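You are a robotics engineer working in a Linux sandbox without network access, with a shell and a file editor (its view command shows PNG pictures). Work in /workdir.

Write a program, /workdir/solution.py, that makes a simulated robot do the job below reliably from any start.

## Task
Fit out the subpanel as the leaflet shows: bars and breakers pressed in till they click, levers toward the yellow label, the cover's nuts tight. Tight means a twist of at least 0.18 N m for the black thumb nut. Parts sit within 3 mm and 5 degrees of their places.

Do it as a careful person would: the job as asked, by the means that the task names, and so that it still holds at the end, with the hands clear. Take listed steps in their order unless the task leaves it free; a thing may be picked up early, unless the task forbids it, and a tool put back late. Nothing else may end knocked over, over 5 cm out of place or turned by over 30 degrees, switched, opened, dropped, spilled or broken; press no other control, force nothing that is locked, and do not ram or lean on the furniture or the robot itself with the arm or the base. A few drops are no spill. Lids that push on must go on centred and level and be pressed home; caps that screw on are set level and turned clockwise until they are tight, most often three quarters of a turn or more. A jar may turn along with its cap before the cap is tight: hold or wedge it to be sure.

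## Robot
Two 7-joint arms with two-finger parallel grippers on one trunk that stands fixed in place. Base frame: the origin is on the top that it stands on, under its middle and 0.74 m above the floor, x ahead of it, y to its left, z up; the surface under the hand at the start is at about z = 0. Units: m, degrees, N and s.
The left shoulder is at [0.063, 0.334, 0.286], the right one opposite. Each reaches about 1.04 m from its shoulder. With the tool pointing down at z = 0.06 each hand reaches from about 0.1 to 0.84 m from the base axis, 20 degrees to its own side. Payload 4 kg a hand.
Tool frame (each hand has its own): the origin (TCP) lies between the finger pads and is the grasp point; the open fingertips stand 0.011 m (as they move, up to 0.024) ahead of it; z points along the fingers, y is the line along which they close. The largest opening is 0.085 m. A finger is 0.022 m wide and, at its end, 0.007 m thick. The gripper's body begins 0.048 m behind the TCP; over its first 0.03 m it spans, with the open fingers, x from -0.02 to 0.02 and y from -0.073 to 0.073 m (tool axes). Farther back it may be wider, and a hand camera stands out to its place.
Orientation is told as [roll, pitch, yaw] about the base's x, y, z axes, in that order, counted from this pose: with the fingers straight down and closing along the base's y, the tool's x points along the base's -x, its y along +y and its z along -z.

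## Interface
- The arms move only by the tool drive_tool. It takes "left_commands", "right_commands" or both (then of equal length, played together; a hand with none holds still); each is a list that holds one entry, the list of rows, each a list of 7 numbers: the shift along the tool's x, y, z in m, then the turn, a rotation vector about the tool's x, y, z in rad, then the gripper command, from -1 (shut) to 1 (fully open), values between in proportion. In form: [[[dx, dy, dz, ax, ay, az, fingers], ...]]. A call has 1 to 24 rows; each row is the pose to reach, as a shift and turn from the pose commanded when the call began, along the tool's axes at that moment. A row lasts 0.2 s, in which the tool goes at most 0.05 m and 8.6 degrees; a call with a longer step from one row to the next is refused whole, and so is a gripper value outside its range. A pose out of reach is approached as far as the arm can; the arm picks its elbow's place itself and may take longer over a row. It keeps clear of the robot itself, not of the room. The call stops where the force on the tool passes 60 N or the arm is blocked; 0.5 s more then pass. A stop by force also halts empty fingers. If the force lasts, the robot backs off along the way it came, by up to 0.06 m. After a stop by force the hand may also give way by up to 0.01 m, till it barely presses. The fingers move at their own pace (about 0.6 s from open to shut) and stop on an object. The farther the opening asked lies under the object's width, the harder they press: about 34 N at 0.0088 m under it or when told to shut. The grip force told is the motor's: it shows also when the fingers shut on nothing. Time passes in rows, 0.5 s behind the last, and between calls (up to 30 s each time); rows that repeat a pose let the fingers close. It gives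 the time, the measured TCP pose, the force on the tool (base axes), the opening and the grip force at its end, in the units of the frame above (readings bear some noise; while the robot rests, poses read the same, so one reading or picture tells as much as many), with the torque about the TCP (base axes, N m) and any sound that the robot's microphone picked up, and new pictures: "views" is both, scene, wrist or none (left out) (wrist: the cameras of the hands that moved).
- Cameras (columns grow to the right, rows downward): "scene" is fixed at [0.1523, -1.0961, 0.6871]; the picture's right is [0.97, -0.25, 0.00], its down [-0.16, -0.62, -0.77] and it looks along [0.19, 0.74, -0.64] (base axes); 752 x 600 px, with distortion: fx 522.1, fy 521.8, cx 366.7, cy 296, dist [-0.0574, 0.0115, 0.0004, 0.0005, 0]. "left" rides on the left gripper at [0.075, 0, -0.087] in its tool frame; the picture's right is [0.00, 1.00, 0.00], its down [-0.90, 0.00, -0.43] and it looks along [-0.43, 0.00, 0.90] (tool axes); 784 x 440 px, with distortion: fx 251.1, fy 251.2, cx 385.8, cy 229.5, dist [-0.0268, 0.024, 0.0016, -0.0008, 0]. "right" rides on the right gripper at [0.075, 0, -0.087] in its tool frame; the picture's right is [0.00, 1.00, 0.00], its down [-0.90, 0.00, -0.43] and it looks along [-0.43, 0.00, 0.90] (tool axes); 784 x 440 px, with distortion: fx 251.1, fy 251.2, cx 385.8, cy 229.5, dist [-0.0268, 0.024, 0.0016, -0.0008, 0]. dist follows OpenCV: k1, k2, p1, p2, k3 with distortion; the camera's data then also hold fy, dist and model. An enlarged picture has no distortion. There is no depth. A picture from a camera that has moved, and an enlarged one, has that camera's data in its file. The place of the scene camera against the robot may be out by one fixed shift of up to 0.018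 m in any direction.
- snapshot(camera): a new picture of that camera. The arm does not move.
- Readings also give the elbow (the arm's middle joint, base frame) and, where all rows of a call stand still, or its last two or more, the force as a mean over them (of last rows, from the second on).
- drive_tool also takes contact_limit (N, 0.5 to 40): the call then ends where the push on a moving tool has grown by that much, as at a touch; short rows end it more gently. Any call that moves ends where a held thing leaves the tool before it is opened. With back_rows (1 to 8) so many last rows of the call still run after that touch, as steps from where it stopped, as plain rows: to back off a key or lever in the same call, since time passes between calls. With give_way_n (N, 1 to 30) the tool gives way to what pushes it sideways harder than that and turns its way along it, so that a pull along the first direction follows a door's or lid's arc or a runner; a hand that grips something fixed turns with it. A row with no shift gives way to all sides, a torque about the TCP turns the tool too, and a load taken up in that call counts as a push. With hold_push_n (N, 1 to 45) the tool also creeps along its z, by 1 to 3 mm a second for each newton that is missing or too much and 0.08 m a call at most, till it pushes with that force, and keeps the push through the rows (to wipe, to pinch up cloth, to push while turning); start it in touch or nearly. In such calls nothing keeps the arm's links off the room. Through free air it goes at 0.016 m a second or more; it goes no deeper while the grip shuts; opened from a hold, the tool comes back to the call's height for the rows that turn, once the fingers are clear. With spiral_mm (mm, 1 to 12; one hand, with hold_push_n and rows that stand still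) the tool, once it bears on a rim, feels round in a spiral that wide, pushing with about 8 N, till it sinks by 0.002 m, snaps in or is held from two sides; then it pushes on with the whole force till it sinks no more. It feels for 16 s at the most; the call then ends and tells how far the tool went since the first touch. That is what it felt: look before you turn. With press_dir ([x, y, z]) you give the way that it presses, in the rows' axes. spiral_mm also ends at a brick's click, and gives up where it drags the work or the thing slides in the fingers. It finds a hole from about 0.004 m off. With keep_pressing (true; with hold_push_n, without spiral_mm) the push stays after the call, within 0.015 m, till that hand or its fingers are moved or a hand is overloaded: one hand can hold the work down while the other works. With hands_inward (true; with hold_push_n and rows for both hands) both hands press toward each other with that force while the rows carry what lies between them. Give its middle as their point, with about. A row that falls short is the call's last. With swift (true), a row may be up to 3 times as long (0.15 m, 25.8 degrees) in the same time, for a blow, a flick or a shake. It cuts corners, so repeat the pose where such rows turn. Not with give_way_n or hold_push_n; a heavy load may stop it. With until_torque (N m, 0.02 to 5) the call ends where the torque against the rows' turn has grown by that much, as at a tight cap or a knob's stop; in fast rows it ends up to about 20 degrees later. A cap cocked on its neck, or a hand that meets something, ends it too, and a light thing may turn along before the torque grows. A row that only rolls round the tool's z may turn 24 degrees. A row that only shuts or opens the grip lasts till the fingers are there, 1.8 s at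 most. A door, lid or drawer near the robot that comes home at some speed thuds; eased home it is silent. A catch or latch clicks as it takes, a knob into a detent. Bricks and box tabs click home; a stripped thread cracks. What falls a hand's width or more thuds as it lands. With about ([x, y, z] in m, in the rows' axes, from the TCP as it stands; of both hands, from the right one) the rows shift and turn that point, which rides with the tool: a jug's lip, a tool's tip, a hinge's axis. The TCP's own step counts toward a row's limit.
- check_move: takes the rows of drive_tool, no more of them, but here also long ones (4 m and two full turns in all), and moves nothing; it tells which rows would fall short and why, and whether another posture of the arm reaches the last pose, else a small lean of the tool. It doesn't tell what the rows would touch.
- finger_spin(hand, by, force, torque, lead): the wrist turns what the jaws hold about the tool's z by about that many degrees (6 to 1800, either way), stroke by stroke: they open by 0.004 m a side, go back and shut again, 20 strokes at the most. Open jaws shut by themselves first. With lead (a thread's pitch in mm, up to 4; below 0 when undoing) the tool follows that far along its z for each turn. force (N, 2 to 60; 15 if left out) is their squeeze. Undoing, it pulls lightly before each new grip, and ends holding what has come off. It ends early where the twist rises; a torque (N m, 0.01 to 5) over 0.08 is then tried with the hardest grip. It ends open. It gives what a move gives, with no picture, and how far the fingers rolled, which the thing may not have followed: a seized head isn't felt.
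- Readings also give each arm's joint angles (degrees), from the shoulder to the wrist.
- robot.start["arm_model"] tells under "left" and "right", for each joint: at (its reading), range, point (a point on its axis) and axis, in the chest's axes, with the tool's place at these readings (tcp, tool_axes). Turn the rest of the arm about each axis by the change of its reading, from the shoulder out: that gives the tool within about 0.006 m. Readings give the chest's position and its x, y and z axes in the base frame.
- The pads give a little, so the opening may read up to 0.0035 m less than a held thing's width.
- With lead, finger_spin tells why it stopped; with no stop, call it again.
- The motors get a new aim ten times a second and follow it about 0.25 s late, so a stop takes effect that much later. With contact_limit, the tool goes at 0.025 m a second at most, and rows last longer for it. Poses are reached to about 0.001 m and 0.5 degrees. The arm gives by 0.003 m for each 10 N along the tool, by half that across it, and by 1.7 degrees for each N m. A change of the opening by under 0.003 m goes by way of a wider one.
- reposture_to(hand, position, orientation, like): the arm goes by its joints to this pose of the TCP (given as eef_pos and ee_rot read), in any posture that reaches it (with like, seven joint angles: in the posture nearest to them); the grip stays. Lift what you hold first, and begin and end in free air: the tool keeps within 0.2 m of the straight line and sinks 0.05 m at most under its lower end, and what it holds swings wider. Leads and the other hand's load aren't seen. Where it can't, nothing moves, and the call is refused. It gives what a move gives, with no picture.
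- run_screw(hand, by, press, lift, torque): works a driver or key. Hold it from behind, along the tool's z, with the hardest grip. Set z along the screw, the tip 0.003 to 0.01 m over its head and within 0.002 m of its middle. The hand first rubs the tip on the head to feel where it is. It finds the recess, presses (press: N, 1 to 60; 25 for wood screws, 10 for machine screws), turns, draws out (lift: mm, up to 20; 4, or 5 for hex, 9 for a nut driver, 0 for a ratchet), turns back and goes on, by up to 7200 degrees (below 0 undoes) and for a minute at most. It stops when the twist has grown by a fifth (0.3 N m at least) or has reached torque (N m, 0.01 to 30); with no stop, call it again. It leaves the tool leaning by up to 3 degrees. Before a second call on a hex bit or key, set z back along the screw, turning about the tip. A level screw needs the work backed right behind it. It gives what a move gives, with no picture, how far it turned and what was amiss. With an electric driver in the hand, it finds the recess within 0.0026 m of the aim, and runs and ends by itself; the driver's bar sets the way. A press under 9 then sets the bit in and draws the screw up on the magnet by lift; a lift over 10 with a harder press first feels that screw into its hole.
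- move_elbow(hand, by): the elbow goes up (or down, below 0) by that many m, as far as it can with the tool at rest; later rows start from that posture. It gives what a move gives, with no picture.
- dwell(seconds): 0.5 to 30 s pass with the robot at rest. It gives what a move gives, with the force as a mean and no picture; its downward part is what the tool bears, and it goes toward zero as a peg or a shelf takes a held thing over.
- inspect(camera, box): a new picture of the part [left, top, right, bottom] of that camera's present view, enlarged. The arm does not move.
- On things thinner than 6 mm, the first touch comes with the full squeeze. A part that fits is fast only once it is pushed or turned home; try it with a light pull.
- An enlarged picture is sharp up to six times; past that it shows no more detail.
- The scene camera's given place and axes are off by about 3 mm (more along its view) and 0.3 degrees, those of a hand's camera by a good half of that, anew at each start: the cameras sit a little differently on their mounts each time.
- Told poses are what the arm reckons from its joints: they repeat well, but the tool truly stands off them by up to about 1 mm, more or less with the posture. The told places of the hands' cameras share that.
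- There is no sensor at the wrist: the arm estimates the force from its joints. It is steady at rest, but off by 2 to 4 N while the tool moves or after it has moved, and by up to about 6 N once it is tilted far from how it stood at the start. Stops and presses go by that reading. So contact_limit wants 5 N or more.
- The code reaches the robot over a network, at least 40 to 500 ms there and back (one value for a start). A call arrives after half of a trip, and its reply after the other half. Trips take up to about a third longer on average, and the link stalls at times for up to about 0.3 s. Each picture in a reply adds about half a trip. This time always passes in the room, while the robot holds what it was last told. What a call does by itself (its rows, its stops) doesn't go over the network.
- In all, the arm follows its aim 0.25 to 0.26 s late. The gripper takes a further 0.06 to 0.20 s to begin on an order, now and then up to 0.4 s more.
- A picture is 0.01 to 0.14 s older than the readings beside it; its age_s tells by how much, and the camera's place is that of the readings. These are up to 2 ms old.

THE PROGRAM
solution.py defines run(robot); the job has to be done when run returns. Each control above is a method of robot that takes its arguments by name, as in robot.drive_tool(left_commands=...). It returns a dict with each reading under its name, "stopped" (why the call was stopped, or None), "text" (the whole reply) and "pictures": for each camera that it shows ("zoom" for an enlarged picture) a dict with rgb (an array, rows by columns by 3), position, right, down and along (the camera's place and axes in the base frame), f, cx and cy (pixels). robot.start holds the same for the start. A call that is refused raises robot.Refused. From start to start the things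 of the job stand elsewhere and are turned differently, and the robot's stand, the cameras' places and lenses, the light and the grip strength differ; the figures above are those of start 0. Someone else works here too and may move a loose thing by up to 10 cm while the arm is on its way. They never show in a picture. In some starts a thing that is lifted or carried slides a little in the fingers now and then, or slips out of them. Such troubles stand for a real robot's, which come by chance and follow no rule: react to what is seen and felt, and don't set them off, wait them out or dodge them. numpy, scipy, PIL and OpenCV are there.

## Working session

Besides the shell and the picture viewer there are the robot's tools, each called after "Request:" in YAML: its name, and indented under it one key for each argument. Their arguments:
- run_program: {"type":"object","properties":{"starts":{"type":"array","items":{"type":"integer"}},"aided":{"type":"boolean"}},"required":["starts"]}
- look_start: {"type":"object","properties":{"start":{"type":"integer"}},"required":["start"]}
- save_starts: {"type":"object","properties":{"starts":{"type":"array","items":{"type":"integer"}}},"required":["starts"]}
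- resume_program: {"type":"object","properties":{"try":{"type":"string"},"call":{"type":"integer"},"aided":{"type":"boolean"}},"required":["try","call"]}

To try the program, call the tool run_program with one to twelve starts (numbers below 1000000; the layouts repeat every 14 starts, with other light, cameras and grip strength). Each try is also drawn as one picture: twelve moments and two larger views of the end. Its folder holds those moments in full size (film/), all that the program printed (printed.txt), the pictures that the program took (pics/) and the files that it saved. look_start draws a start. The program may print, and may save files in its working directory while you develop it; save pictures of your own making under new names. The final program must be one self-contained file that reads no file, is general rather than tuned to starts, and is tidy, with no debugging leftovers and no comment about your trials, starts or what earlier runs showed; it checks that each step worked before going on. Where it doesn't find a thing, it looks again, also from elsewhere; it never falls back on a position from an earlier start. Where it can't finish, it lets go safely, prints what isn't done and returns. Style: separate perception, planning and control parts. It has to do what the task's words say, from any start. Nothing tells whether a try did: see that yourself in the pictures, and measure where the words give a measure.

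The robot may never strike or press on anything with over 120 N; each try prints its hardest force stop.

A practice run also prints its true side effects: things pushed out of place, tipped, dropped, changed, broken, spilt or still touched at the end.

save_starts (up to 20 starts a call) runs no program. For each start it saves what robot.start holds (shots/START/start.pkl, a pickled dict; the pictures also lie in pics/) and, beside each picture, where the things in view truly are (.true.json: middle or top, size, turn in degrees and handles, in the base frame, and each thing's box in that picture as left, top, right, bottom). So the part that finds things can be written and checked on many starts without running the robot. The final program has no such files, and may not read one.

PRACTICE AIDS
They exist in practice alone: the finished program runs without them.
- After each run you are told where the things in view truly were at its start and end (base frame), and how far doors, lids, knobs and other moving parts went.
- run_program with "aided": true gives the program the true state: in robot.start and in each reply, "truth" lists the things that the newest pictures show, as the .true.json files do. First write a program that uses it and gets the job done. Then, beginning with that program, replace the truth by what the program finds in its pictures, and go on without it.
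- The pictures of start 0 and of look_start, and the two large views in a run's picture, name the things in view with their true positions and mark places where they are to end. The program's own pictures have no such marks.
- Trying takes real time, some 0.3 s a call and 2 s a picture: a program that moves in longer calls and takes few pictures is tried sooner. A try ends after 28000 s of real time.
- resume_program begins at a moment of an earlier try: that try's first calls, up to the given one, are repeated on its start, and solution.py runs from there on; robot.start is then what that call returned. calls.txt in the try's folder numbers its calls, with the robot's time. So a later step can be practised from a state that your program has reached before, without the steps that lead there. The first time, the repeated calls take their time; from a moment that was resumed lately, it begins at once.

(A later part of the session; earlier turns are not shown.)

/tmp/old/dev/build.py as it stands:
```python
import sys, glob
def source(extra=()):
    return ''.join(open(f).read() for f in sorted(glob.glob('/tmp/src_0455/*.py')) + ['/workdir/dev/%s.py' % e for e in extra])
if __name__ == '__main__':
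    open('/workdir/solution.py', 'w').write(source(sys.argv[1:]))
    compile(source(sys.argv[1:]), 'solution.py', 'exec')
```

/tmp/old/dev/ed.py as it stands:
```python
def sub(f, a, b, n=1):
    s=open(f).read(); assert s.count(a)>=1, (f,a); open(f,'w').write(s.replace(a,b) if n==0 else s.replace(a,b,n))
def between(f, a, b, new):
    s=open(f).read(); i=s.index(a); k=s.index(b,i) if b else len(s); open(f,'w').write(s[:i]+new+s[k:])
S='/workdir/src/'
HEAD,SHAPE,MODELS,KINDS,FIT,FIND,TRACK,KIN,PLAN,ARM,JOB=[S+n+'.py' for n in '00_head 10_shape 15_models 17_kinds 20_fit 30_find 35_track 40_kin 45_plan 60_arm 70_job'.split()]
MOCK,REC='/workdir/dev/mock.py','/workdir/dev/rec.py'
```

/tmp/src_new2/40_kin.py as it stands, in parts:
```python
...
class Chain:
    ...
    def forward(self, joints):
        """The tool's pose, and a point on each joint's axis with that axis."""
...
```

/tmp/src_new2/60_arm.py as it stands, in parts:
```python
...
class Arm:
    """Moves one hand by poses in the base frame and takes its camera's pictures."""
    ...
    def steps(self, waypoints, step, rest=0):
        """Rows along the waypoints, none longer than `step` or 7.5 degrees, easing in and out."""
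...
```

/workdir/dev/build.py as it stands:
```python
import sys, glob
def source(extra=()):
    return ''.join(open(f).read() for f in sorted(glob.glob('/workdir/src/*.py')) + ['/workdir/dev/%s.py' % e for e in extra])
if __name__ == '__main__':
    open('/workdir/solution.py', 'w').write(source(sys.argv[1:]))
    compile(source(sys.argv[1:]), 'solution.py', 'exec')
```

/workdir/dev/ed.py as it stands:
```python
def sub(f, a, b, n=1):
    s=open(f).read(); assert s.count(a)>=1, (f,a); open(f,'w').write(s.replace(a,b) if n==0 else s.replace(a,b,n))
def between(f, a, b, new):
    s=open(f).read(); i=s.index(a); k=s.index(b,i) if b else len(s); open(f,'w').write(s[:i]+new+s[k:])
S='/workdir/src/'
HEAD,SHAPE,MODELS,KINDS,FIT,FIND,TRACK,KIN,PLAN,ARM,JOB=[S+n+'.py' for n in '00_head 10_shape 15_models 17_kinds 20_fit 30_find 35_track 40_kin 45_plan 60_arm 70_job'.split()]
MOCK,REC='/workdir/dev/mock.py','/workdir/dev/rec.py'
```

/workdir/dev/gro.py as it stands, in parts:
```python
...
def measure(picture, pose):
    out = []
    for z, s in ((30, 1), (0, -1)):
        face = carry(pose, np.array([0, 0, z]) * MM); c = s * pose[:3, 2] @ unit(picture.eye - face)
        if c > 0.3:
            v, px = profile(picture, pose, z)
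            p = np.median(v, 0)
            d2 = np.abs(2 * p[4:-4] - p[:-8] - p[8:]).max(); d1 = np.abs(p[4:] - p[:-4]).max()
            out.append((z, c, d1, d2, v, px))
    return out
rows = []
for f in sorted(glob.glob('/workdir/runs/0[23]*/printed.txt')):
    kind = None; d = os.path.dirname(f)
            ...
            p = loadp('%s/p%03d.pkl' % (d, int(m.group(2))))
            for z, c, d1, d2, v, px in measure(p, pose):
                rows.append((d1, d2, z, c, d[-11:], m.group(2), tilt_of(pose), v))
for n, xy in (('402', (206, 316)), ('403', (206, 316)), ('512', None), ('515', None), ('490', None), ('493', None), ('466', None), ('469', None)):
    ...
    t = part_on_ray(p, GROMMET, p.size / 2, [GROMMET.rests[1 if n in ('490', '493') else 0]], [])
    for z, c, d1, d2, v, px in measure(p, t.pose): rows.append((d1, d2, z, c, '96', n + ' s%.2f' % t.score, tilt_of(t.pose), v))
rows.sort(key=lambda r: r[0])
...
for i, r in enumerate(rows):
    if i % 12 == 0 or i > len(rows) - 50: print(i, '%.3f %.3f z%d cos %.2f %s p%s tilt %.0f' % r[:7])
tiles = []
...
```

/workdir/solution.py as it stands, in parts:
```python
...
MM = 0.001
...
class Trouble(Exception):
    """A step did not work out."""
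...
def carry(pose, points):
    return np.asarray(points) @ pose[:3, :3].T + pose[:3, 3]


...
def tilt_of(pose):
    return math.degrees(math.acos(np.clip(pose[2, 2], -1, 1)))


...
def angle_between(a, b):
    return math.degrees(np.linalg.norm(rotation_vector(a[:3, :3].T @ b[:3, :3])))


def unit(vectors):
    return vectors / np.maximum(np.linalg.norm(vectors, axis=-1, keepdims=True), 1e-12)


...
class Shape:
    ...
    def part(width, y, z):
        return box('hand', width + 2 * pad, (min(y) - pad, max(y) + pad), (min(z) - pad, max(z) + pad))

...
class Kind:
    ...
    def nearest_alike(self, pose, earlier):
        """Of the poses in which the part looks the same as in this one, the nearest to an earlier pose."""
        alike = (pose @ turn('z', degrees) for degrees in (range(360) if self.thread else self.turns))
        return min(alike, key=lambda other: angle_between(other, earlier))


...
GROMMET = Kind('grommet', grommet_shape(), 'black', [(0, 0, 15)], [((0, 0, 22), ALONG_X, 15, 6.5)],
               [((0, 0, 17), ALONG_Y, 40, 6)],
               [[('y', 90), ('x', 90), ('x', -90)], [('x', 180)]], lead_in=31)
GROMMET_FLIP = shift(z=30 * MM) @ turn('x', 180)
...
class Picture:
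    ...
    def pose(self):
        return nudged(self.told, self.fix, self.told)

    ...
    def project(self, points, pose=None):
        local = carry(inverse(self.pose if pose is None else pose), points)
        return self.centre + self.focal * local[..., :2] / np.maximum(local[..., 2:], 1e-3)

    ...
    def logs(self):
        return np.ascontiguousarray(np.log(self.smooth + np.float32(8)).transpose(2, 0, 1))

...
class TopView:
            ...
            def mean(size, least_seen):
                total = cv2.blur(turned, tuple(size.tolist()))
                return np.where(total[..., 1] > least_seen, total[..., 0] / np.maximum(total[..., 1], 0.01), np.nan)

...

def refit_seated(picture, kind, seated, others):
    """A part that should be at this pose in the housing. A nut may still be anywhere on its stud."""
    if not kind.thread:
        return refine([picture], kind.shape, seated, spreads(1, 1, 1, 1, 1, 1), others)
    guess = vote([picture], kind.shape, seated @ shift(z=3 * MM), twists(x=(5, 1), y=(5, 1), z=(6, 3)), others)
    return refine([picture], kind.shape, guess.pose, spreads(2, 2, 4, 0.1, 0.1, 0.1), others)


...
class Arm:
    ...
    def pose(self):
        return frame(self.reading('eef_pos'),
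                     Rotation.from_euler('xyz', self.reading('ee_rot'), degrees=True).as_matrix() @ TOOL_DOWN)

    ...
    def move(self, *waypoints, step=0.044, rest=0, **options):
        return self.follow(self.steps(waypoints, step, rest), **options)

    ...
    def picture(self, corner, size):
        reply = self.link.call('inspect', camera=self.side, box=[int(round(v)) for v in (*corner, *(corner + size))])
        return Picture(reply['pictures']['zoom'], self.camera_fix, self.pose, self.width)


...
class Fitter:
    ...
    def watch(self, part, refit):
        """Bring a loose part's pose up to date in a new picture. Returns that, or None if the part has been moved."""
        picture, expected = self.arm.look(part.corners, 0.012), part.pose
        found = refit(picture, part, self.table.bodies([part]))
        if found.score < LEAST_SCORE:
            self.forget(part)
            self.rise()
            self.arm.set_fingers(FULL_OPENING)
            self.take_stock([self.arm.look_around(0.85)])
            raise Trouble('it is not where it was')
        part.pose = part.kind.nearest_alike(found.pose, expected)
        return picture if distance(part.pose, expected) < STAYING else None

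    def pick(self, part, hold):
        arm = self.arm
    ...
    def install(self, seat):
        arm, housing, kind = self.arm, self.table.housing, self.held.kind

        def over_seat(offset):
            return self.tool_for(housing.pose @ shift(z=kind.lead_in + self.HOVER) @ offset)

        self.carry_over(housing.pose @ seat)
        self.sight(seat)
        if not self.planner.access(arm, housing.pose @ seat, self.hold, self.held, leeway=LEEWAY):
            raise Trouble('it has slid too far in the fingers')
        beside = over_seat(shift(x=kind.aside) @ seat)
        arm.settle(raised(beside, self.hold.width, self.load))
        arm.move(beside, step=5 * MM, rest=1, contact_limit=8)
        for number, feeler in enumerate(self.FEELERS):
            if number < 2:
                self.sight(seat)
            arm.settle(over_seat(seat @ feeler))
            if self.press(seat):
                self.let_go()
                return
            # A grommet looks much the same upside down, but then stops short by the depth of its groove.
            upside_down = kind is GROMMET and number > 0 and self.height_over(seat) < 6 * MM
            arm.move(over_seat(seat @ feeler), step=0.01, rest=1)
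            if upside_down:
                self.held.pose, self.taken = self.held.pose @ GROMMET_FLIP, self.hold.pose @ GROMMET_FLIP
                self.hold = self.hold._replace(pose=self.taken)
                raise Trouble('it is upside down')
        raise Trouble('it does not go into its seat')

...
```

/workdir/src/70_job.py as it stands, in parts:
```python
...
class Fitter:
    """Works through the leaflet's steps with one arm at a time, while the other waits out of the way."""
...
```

View /tmp/v.png

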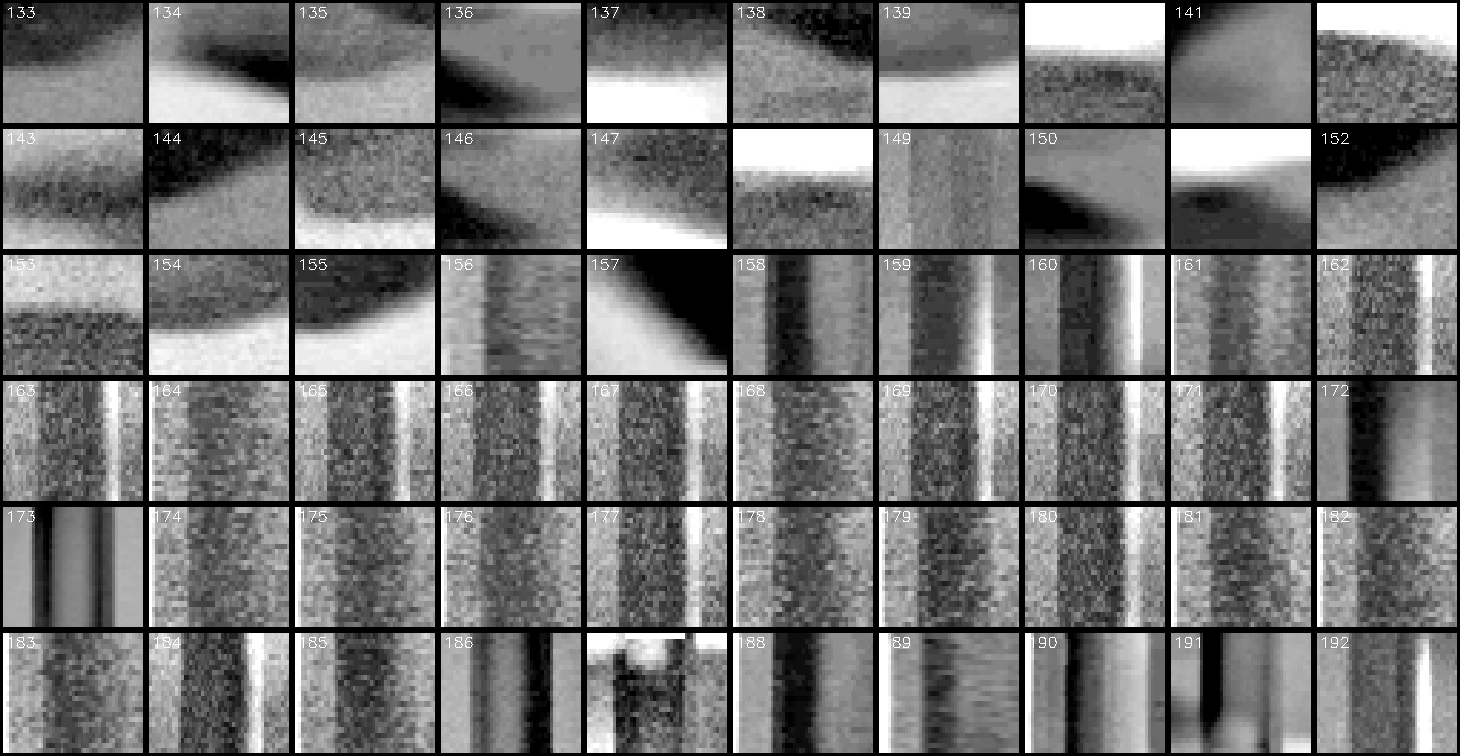

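```bash
cd /workdir/dev; python3 - <<'E'
from ed import *
sub(TRACK, "def refit_seated(", '''def right_way_up(picture, pose, earlier):
    """A grommet's pose, given one that may be upside down: only the groove along its underside tells.

    Where the picture does not settle it, the grommet is taken to lie as it did earlier.
    """
    def shows_groove(pose):
        across, along = np.meshgrid(np.arange(-5, 5.1, 0.25), np.arange(-11, 12))
        pixels = picture.project(carry(pose, np.dstack([across, along, np.full_like(across, 30)]) * MM))
        top = cv2.remap(picture.logs.mean(0), pixels.astype(np.float32), None, cv2.INTER_LINEAR,
                        borderMode=cv2.BORDER_REPLICATE)
        return np.abs(np.median(top[:, 4:] - top[:, :-4], axis=0)).max() > 0.27

    def top_in_view(pose):
        return pose[:3, 2] @ unit(picture.eye - carry(pose, (0, 0, 30 * MM))) > 0.5

    same, flipped = sorted((GROMMET.nearest_alike(p, earlier) for p in (pose, pose @ GROMMET_FLIP)),
                           key=lambda p: angle_between(p, earlier))
    if top_in_view(same):
        return flipped if shows_groove(same) else same
    return flipped if tilt_of(flipped) < 15 and top_in_view(flipped) and not shows_groove(flipped) else same


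def refit_seated(''')
sub(JOB, """        part.pose = part.kind.nearest_alike(found.pose, expected)
""", """        part.pose = part.kind.nearest_alike(found.pose, expected)
        if part.kind is GROMMET:
            part.pose = right_way_up(picture, found.pose, expected)
""")
between(JOB, "            # A grommet looks much the same upside down", "        raise Trouble('it does not go into its seat')",
"""            arm.move(over_seat(seat @ feeler), step=0.01, rest=1)
""")
s=open('gro.py').read()
s=s.replace("d1 = np.abs(p[4:] - p[:-4]).max()","w = v[:, 4:-4]; d1 = np.abs(np.median(w[:, 4:] - w[:, :-4], axis=0)).max()")
s=s.replace("            for z, c, d1, d2, v, px in measure(p, pose):\n","            r = [angle_between(right_way_up(p, a, b), pose) > 90 for a in (pose, pose @ GROMMET_FLIP) for b in (pose, pose @ GROMMET_FLIP)]; V[round(tilt_of(pose) / 90), tuple(map(int, r)), d[-11:] if any(r) else ''] += 1\n            for z, c, d1, d2, v, px in measure(p, pose):\n")
s=s.replace("rows = []\n","rows = []; V = collections.Counter()\n",1)
s=s.replace("    for z, c, d1, d2, v, px in measure(p, t.pose): rows","    print(n, [int(angle_between(right_way_up(p, t.pose, b), t.pose) > 90) for b in (t.pose, t.pose @ GROMMET_FLIP)])\n    for z, c, d1, d2, v, px in measure(p, t.pose): rows")
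s=s.replace("if i % 12 == 0 or i > len(rows) - 50","if 150 <= i <= 162")
s+="print(V)\n"
open('gro.py','w').write(s)
E
timeout 60 python3 -W ignore gro.py; cd ..; awk 'length>120' src/*.py; python3 dev/build.py; cp solution.py /tmp/sol_038.py; diff /tmp/sol_037.py solution.py | grep -c '^[<>]'; sed -n '/    def install/,/    def look_at_seat/p' solution.py | tail -14
```

```text
402 [0, 0]
403 [0, 0]
512 [1, 1]
515 [1, 1]
490 [1, 1]
493 [0, 1]
466 [0, 0]
469 [0, 1]
193
150 0.095 0.093 z30 cos 0.86 029_start77 p62 tilt 0
151 0.095 0.208 z30 cos 0.72 024_start60 p70 tilt 0
152 0.095 0.096 z30 cos 0.79 029_start74 p73 tilt 0
153 0.105 0.229 z30 cos 0.86 035_start21 p70 tilt 0
154 0.107 0.106 z30 cos 0.85 029_start75 p70 tilt 0
155 0.172 0.310 z30 cos 0.42 029_start75 p67 tilt 0
156 0.206 0.221 z0 cos 0.85 96 p493 s0.91 tilt 90
157 0.246 0.585 z30 cos 0.61 /035_start4 p79 tilt 90
158 0.271 0.639 z30 cos 0.62 /035_start4 p69 tilt 90
159 0.274 0.507 z30 cos 0.60 035_start14 p64 tilt 90
160 0.279 0.717 z30 cos 0.61 /035_start4 p75 tilt 90
161 0.298 0.669 z30 cos 0.62 /035_start4 p71 tilt 90
162 0.299 0.670 z30 cos 0.62 /035_start4 p81 tilt 90
Counter({(0, (0, 0, 0, 0), ''): 142, (1, (1, 1, 1, 1), '/035_start4'): 17, (1, (0, 1, 0, 1), '035_start14'): 11, (1, (1, 1, 1, 1), '/036_start4'): 6, (1, (0, 1, 0, 1), '035_start21'): 4, (1, (0, 1, 0, 1), '/035_start4'): 3, (1, (0, 1, 0, 1), '/036_start4'): 3, (0, (0, 1, 0, 1), '029_start75'): 2, (1, (1, 1, 1, 1), '035_start21'): 2, (1, (0, 0, 0, 0), ''): 2, (0, (1, 1, 1, 1), '/036_start4'): 2, (0, (0, 1, 0, 1), '029_start77'): 1, (1, (1, 1, 1, 1), '035_start14'): 1, (0, (0, 1, 0, 1), '035_start21'): 1})
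30
        beside = over_seat(shift(x=kind.aside) @ seat)
        arm.settle(raised(beside, self.hold.width, self.load))
        arm.move(beside, step=5 * MM, rest=1, contact_limit=8)
        for number, feeler in enumerate(self.FEELERS):
            if number < 2:
                self.sight(seat)
            arm.settle(over_seat(seat @ feeler))
            if self.press(seat):
                self.let_go()
                return
            arm.move(over_seat(seat @ feeler), step=0.01, rest=1)
        raise Trouble('it does not go into its seat')

    def look_at_seat(self, kind, seat):
```

Request:
run_program:
  starts: [110,99,100,101,102]

```text
start 110: the program ran to its end; ended at 220 s after 143 calls; force stops 0; side effects: none; picture: runs/038_start110/film.png
truly, at the start (base frame, m): subpanel housing middle [0.376, 0.178, 0.044], turned -92.0 degrees; cable grommet middle [0.206, 0.316, 0.015], turned -96.0 degrees; cable grommet middle [0.201, 0.198, 0.015], turned -122.0 degrees; subpanel cover middle [0.356, -0.253, 0.015], turned 3.0 degrees; green double breaker middle [0.38, 0.428, 0.037], turned -90.0 degrees; red breaker middle [0.475, 0.568, 0.037], turned -90.0 degrees; yellow breaker middle [0.532, 0.294, 0.033], turned 175.0 degrees; blue breaker middle [0.28, 0.438, 0.037], turned 158.0 degrees; red breaker middle [0.363, 0.663, 0.033], turned -119.0 degrees; blue breaker middle [0.482, 0.449, 0.037], turned 22.0 degrees; yellow breaker middle [0.519, 0.672, 0.033], turned 19.0 degrees; white neutral bar middle [0.466, -0.062, 0.012], turned 152.0 degrees; green ground bar middle [0.144, 0.452, 0.012], turned 144.0 degrees; black thumb nut middle [0.305, 0.542, 0.015], turned 51.0 degrees; black thumb nut middle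 [0.039, 0.455, 0.011], turned -27.0 degrees; cream breaker tray middle [0.375, 0.49, 0.007], turned -90.0 degrees
truly, at the end (base frame, m): subpanel housing middle [0.376, 0.178, 0.044], turned -92.0 degrees; cable grommet middle [0.206, 0.316, 0.015], turned -96.0 degrees; cable grommet middle [0.201, 0.198, 0.015], turned -122.0 degrees; subpanel cover middle [0.356, -0.253, 0.015], turned 3.0 degrees; green double breaker middle [0.38, 0.428, 0.037], turned -90.0 degrees; red breaker middle [0.475, 0.568, 0.037], turned -90.0 degrees; yellow breaker middle [0.532, 0.294, 0.033], turned 175.0 degrees; blue breaker middle [0.28, 0.438, 0.037], turned 158.0 degrees; red breaker middle [0.363, 0.663, 0.033], turned -119.0 degrees; blue breaker middle [0.482, 0.449, 0.037], turned 22.0 degrees; yellow breaker middle [0.519, 0.672, 0.033], turned 19.0 degrees; green ground bar middle [0.111, 0.39, 0.012], turned 150.0 degrees; black thumb nut middle [0.305, 0.542, 0.015], turned 51.0 degrees; black thumb nut middle [0.039, 0.455, 0.011], turned -27.0 degrees; cream breaker tray middle [0.375, 0.49, 0.007], turned -90.0 degrees
green bar: it is not where it was
green bar: reposture_to was refused: it found no way there; nothing moved
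green bar: reposture_to was refused: it found no way there; nothing moved
green bar: reposture_to was refused: it found no way there; nothing moved
green bar: reposture_to was refused: it found no way there; nothing moved
green bar: reposture_to was refused: it found no way there; nothing moved
green bar: reposture_to was refused: it found no way there; nothing moved
green bar: reposture_to was refused: it found no way there; nothing moved
green bar: reposture_to was refused: it found no way there; nothing moved
green bar: reposture_to was refused: it found no way there; nothing moved
green bar: reposture_to was refused: it found no way there; nothing moved
green bar: reposture_to was refused: it found no way there; nothing moved
green bar: reposture_to was refused: it found no way there; nothing moved
green bar: reposture_to was refused: it found no way there; nothing moved
green bar: reposture_to was refused: it found no way there; nothing moved
green bar: reposture_to was refused: it found no way there; nothing moved
green bar: reposture_to was refused: it found no way there; nothing moved
green bar: reposture_to was refused: it found no way there; nothing moved
green bar: reposture_to was refused: it found no way there; nothing moved
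green bar: reposture_to was refused: it found no way there; nothing moved
Stopped: the green bar could not be fitted. Not done: green bar, white bar, green breaker, red breaker, yellow breaker, blue breaker, red breaker, blue breaker, yellow breaker, grommet, grommet, cover, thumb nut, thumb nut.

start 99: the program ran to its end; ended at 1234 s after 623 calls; force stops 0; side effects: none; picture: runs/038_start99/film.png
truly, at the start (base frame, m): subpanel housing middle [0.363, 0.107, 0.044], turned -7.0 degrees; cable grommet middle [0.378, 0.476, 0.019], turned -155.0 degrees; cable grommet middle [0.474, 0.293, 0.015], turned 34.0 degrees; subpanel cover middle [0.365, -0.26, 0.015], turned -8.0 degrees; green double breaker middle [0.335, 0.294, 0.033], turned -64.0 degrees; red breaker middle [0.361, 0.66, 0.033], turned 175.0 degrees; yellow breaker middle [0.533, 0.293, 0.033], turned -176.0 degrees; blue breaker middle [0.224, 0.308, 0.033], turned -53.0 degrees; red breaker middle [0.467, 0.672, 0.033], turned -89.0 degrees; blue breaker middle [0.498, 0.553, 0.037], turned -97.0 degrees; yellow breaker middle [0.486, 0.511, 0.037], turned -89.0 degrees; white neutral bar middle [0.365, -0.26, 0.016], turned -8.0 degrees; green ground bar middle [0.194, 0.583, 0.012], turned -67.0 degrees; black thumb nut middle [0.267, 0.688, 0.011], turned -15.0 degrees; black thumb nut middle [0.536, 0.424, 0.015], turned -47.0 degrees; cream breaker tray middle [0.387, 0.483, 0.007], turned -89.0 degrees
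truly, at the end (base frame, m): subpanel housing middle [0.363, 0.108, 0.044], turned -7.0 degrees; cable grommet middle [0.515, 0.09, 0.056], turned 173.0 degrees; cable grommet middle [0.211, 0.127, 0.056], turned -7.0 degrees; subpanel cover middle [0.362, 0.108, 0.083], turned -7.0 degrees; green double breaker middle [0.287, 0.117, 0.063], turned -7.0 degrees; red breaker middle [0.325, 0.113, 0.063], turned -6.0 degrees; yellow breaker middle [0.451, 0.098, 0.063], turned -7.0 degrees; blue breaker middle [0.426, 0.101, 0.063], turned -6.0 degrees; red breaker middle [0.401, 0.104, 0.063], turned -7.0 degrees; blue breaker middle [0.375, 0.107, 0.063], turned -7.0 degrees; yellow breaker middle [0.35, 0.11, 0.063], turned -7.0 degrees; green ground bar middle [0.355, 0.043, 0.044], turned 173.0 degrees; black thumb nut middle [0.505, 0.166, 0.085], turned -97.0 degrees; black thumb nut middle [0.221, 0.051, 0.085], turned -168.0 degrees; cream breaker tray middle [0.388, 0.482, 0.007], turned -89.0 degrees
thumb nut: the housing is not where it was
thumb nut: it is not tight yet
The subpanel is fitted out.

start 100: the program ran to its end; ended at 1293 s after 672 calls; force stops 0; side effects: none; picture: runs/038_start100/film.png
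truly, at the start (base frame, m): subpanel housing middle [0.347, 0.179, 0.044], turned -170.0 degrees; cable grommet middle [0.16, 0.658, 0.015], turned -124.0 degrees; cable grommet middle [0.341, 0.514, 0.019], turned 43.0 degrees; subpanel cover middle [0.387, -0.262, 0.015], turned 6.0 degrees; green double breaker middle [0.152, 0.417, 0.033], turned 169.0 degrees; red breaker middle [0.342, 0.424, 0.037], turned -177.0 degrees; yellow breaker middle [0.475, 0.464, 0.037], turned -90.0 degrees; blue breaker middle [0.176, 0.541, 0.033], turned 47.0 degrees; red breaker middle [0.246, 0.683, 0.033], turned -5.0 degrees; blue breaker middle [0.475, 0.412, 0.037], turned -90.0 degrees; yellow breaker middle [0.456, 0.56, 0.037], turned -121.0 degrees; white neutral bar middle [0.443, -0.014, 0.012], turned 159.0 degrees; green ground bar middle [0.297, 0.49, 0.016], turned -90.0 degrees; black thumb nut middle [0.39, 0.413, 0.015], turned 160.0 degrees; black thumb nut middle [0.395, 0.334, 0.013], turned -16.0 degrees; brown cover tray middle [0.387, -0.262, 0.007], turned -84.0 degrees
truly, at the end (base frame, m): subpanel housing middle [0.347, 0.18, 0.044], turned -170.0 degrees; cable grommet middle [0.197, 0.152, 0.056], turned 11.0 degrees; cable grommet middle [0.497, 0.208, 0.056], turned 11.0 degrees; subpanel cover middle [0.348, 0.179, 0.083], turned 10.0 degrees; green double breaker middle [0.422, 0.194, 0.063], turned -170.0 degrees; red breaker middle [0.309, 0.173, 0.063], turned -169.0 degrees; yellow breaker middle [0.359, 0.182, 0.063], turned -169.0 degrees; blue breaker middle [0.284, 0.168, 0.063], turned -170.0 degrees; red breaker middle [0.384, 0.187, 0.063], turned -170.0 degrees; blue breaker middle [0.334, 0.177, 0.063], turned -169.0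 degrees; yellow breaker middle [0.259, 0.164, 0.063], turned -170.0 degrees; white neutral bar middle [0.359, 0.115, 0.044], turned -169.0 degrees; green ground bar middle [0.335, 0.245, 0.044], turned -170.0 degrees; black thumb nut middle [0.465, 0.277, 0.085], turned 84.0 degrees; black thumb nut middle [0.228, 0.083, 0.085], turned -81.0 degrees; cream breaker tray middle [0.376, 0.49, 0.007], turned -90.0 degrees
thumb nut: it is not where it was
The subpanel is fitted out.

start 101: the program ran to its end; ended at 1905 s after 869 calls; force stops 0; side effects: none; picture: runs/038_start101/film.png
truly, at the start (base frame, m): subpanel housing middle [0.346, 0.22, 0.044], turned -91.0 degrees; cable grommet middle [0.043, 0.603, 0.015], turned -112.0 degrees; cable grommet middle [0.126, 0.213, 0.015], turned 173.0 degrees; subpanel cover middle [0.287, -0.211, 0.015], turned 2.0 degrees; green double breaker middle [0.33, 0.478, 0.037], turned -90.0 degrees; red breaker middle [0.239, 0.47, 0.037], turned 37.0 degrees; yellow breaker middle [0.425, 0.514, 0.037], turned -90.0 degrees; blue breaker middle [0.096, 0.521, 0.033], turned 69.0 degrees; red breaker middle [0.399, 0.749, 0.033], turned 8.0 degrees; blue breaker middle [0.333, 0.555, 0.037], turned 176.0 degrees; yellow breaker middle [0.328, 0.735, 0.033], turned 75.0 degrees; white neutral bar middle [0.189, -0.015, 0.012], turned 160.0 degrees; green ground bar middle [0.206, 0.703, 0.012], turned 143.0 degrees; black thumb nut middle [0.189, 0.609, 0.015], turned 88.0 degrees; black thumb nut middle [0.153, 0.413, 0.011], turned 159.0 degrees; subpanel leaflet middle [0.59, 0.168, 0.133], turned -89.0 degrees
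truly, at the end (base frame, m): subpanel housing middle [0.345, 0.22, 0.044], turned -90.0 degrees; cable grommet middle [0.346, 0.373, 0.056], turned 90.0 degrees; cable grommet middle [0.344, 0.067, 0.056], turned 89.0 degrees; subpanel cover middle [0.345, 0.221, 0.083], turned 90.0 degrees; green double breaker middle [0.345, 0.296, 0.063], turned -91.0 degrees; red breaker middle [0.344, 0.182, 0.063], turned -91.0 degrees; yellow breaker middle [0.345, 0.233, 0.063], turned -90.0 degrees; blue breaker middle [0.344, 0.157, 0.063], turned -91.0 degrees; red breaker middle [0.345, 0.258, 0.063], turned -91.0 degrees; blue breaker middle [0.345, 0.207, 0.063], turned -90.0 degrees; yellow breaker middle [0.344, 0.131, 0.063], turned -90.0 degrees; green ground bar middle [0.279, 0.22, 0.044], turned 89.0 degrees; black thumb nut middle [0.272, 0.354, 0.085], turned -26.0 degrees; black thumb nut middle [0.418, 0.086, 0.085], turned 135.0 degrees; cream breaker tray middle [0.325, 0.54, 0.007], turned -90.0 degrees
grommet: it slipped out of the fingers
grommet: the left arm was stopped: stopped (left hand): the held thing left the tool; the commanded pose is now the measured one
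grommet: it lies otherwise than it seemed
thumb nut: the housing is not where it was
thumb nut: the housing is not where it was
thumb nut: the housing is not where it was
thumb nut: it is not tight yet
The subpanel is fitted out.

start 102: the program ran to its end; ended at 1548 s after 752 calls; force stops 0; side effects: none; picture: runs/038_start102/film.png
truly, at the start (base frame, m): subpanel housing middle [0.297, -0.243, 0.044], turned 178.0 degrees; cable grommet middle [0.088, 0.218, 0.015], turned 24.0 degrees; cable grommet middle [0.219, 0.214, 0.019], turned -42.0 degrees; subpanel cover middle [0.294, -0.594, 0.015], turned 9.0 degrees; green double breaker middle [0.265, 0.335, 0.033], turned -176.0 degrees; red breaker middle [0.348, 0.315, 0.033], turned 72.0 degrees; yellow breaker middle [0.113, -0.047, 0.033], turned 32.0 degrees; blue breaker middle [0.451, 0.082, 0.037], turned 35.0 degrees; red breaker middle [0.3, 0.133, 0.037], turned 29.0 degrees; blue breaker middle [0.116, 0.108, 0.033], turned 172.0 degrees; yellow breaker middle [0.425, 0.217, 0.037], turned -59.0 degrees; white neutral bar middle [0.269, -0.397, 0.012], turned -170.0 degrees; green ground bar middle [0.307, 0.045, 0.016], turned 180.0 degrees; black thumb nut middle [0.178, 0.124, 0.015], turned -86.0 degrees; black thumb nut middle [0.487, -0.021, 0.011], turned -38.0 degrees; red t-shirt middle [0.62, -0.581, 0.034], its own corners (two of the hem, then the upper outer ends) [[0.598, -0.611, 0.001], [0.608, -0.553, 0.001], [0.588, -0.487, 0.001], [0.663, -0.632, 0.001]], the middle of its top edge [0.624, -0.546, 0.06], 17% lying open
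truly, at the end (base frame, m): subpanel housing middle [0.297, -0.243, 0.044], turned 178.0 degrees; cable grommet middle [0.144, -0.239, 0.056], turned 179.0 degrees; subpanel cover middle [0.298, -0.243, 0.083], turned 178.0 degrees; green double breaker middle [0.373, -0.245, 0.063], turned 178.0 degrees; red breaker middle [0.259, -0.242, 0.063], turned 178.0 degrees; yellow breaker middle [0.208, -0.24, 0.063], turned 178.0 degrees; blue breaker middle [0.233, -0.241, 0.063], turned 178.0 degrees; red breaker middle [0.335, -0.244, 0.063], turned 179.0 degrees; blue breaker middle [0.284, -0.243, 0.063], turned 179.0 degrees; yellow breaker middle [0.309, -0.243, 0.063], turned 178.0 degrees; white neutral bar middle [0.295, -0.309, 0.044], turned 178.0 degrees; green ground bar middle [0.299, -0.177, 0.044], turned 178.0 degrees; black thumb nut middle [0.161, -0.313, 0.085], turned -80.0 degrees; black thumb nut middle [0.433, -0.173, 0.085], turned -106.0 degrees; brown cover tray middle [0.294, -0.594, 0.007], turned -81.0 degrees
green bar: it slipped out of the fingers
white bar: the fingers did not close on it as they should
blue breaker: it slipped out of the fingers
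blue breaker: it slipped out of the fingers
The subpanel is fitted out.
```

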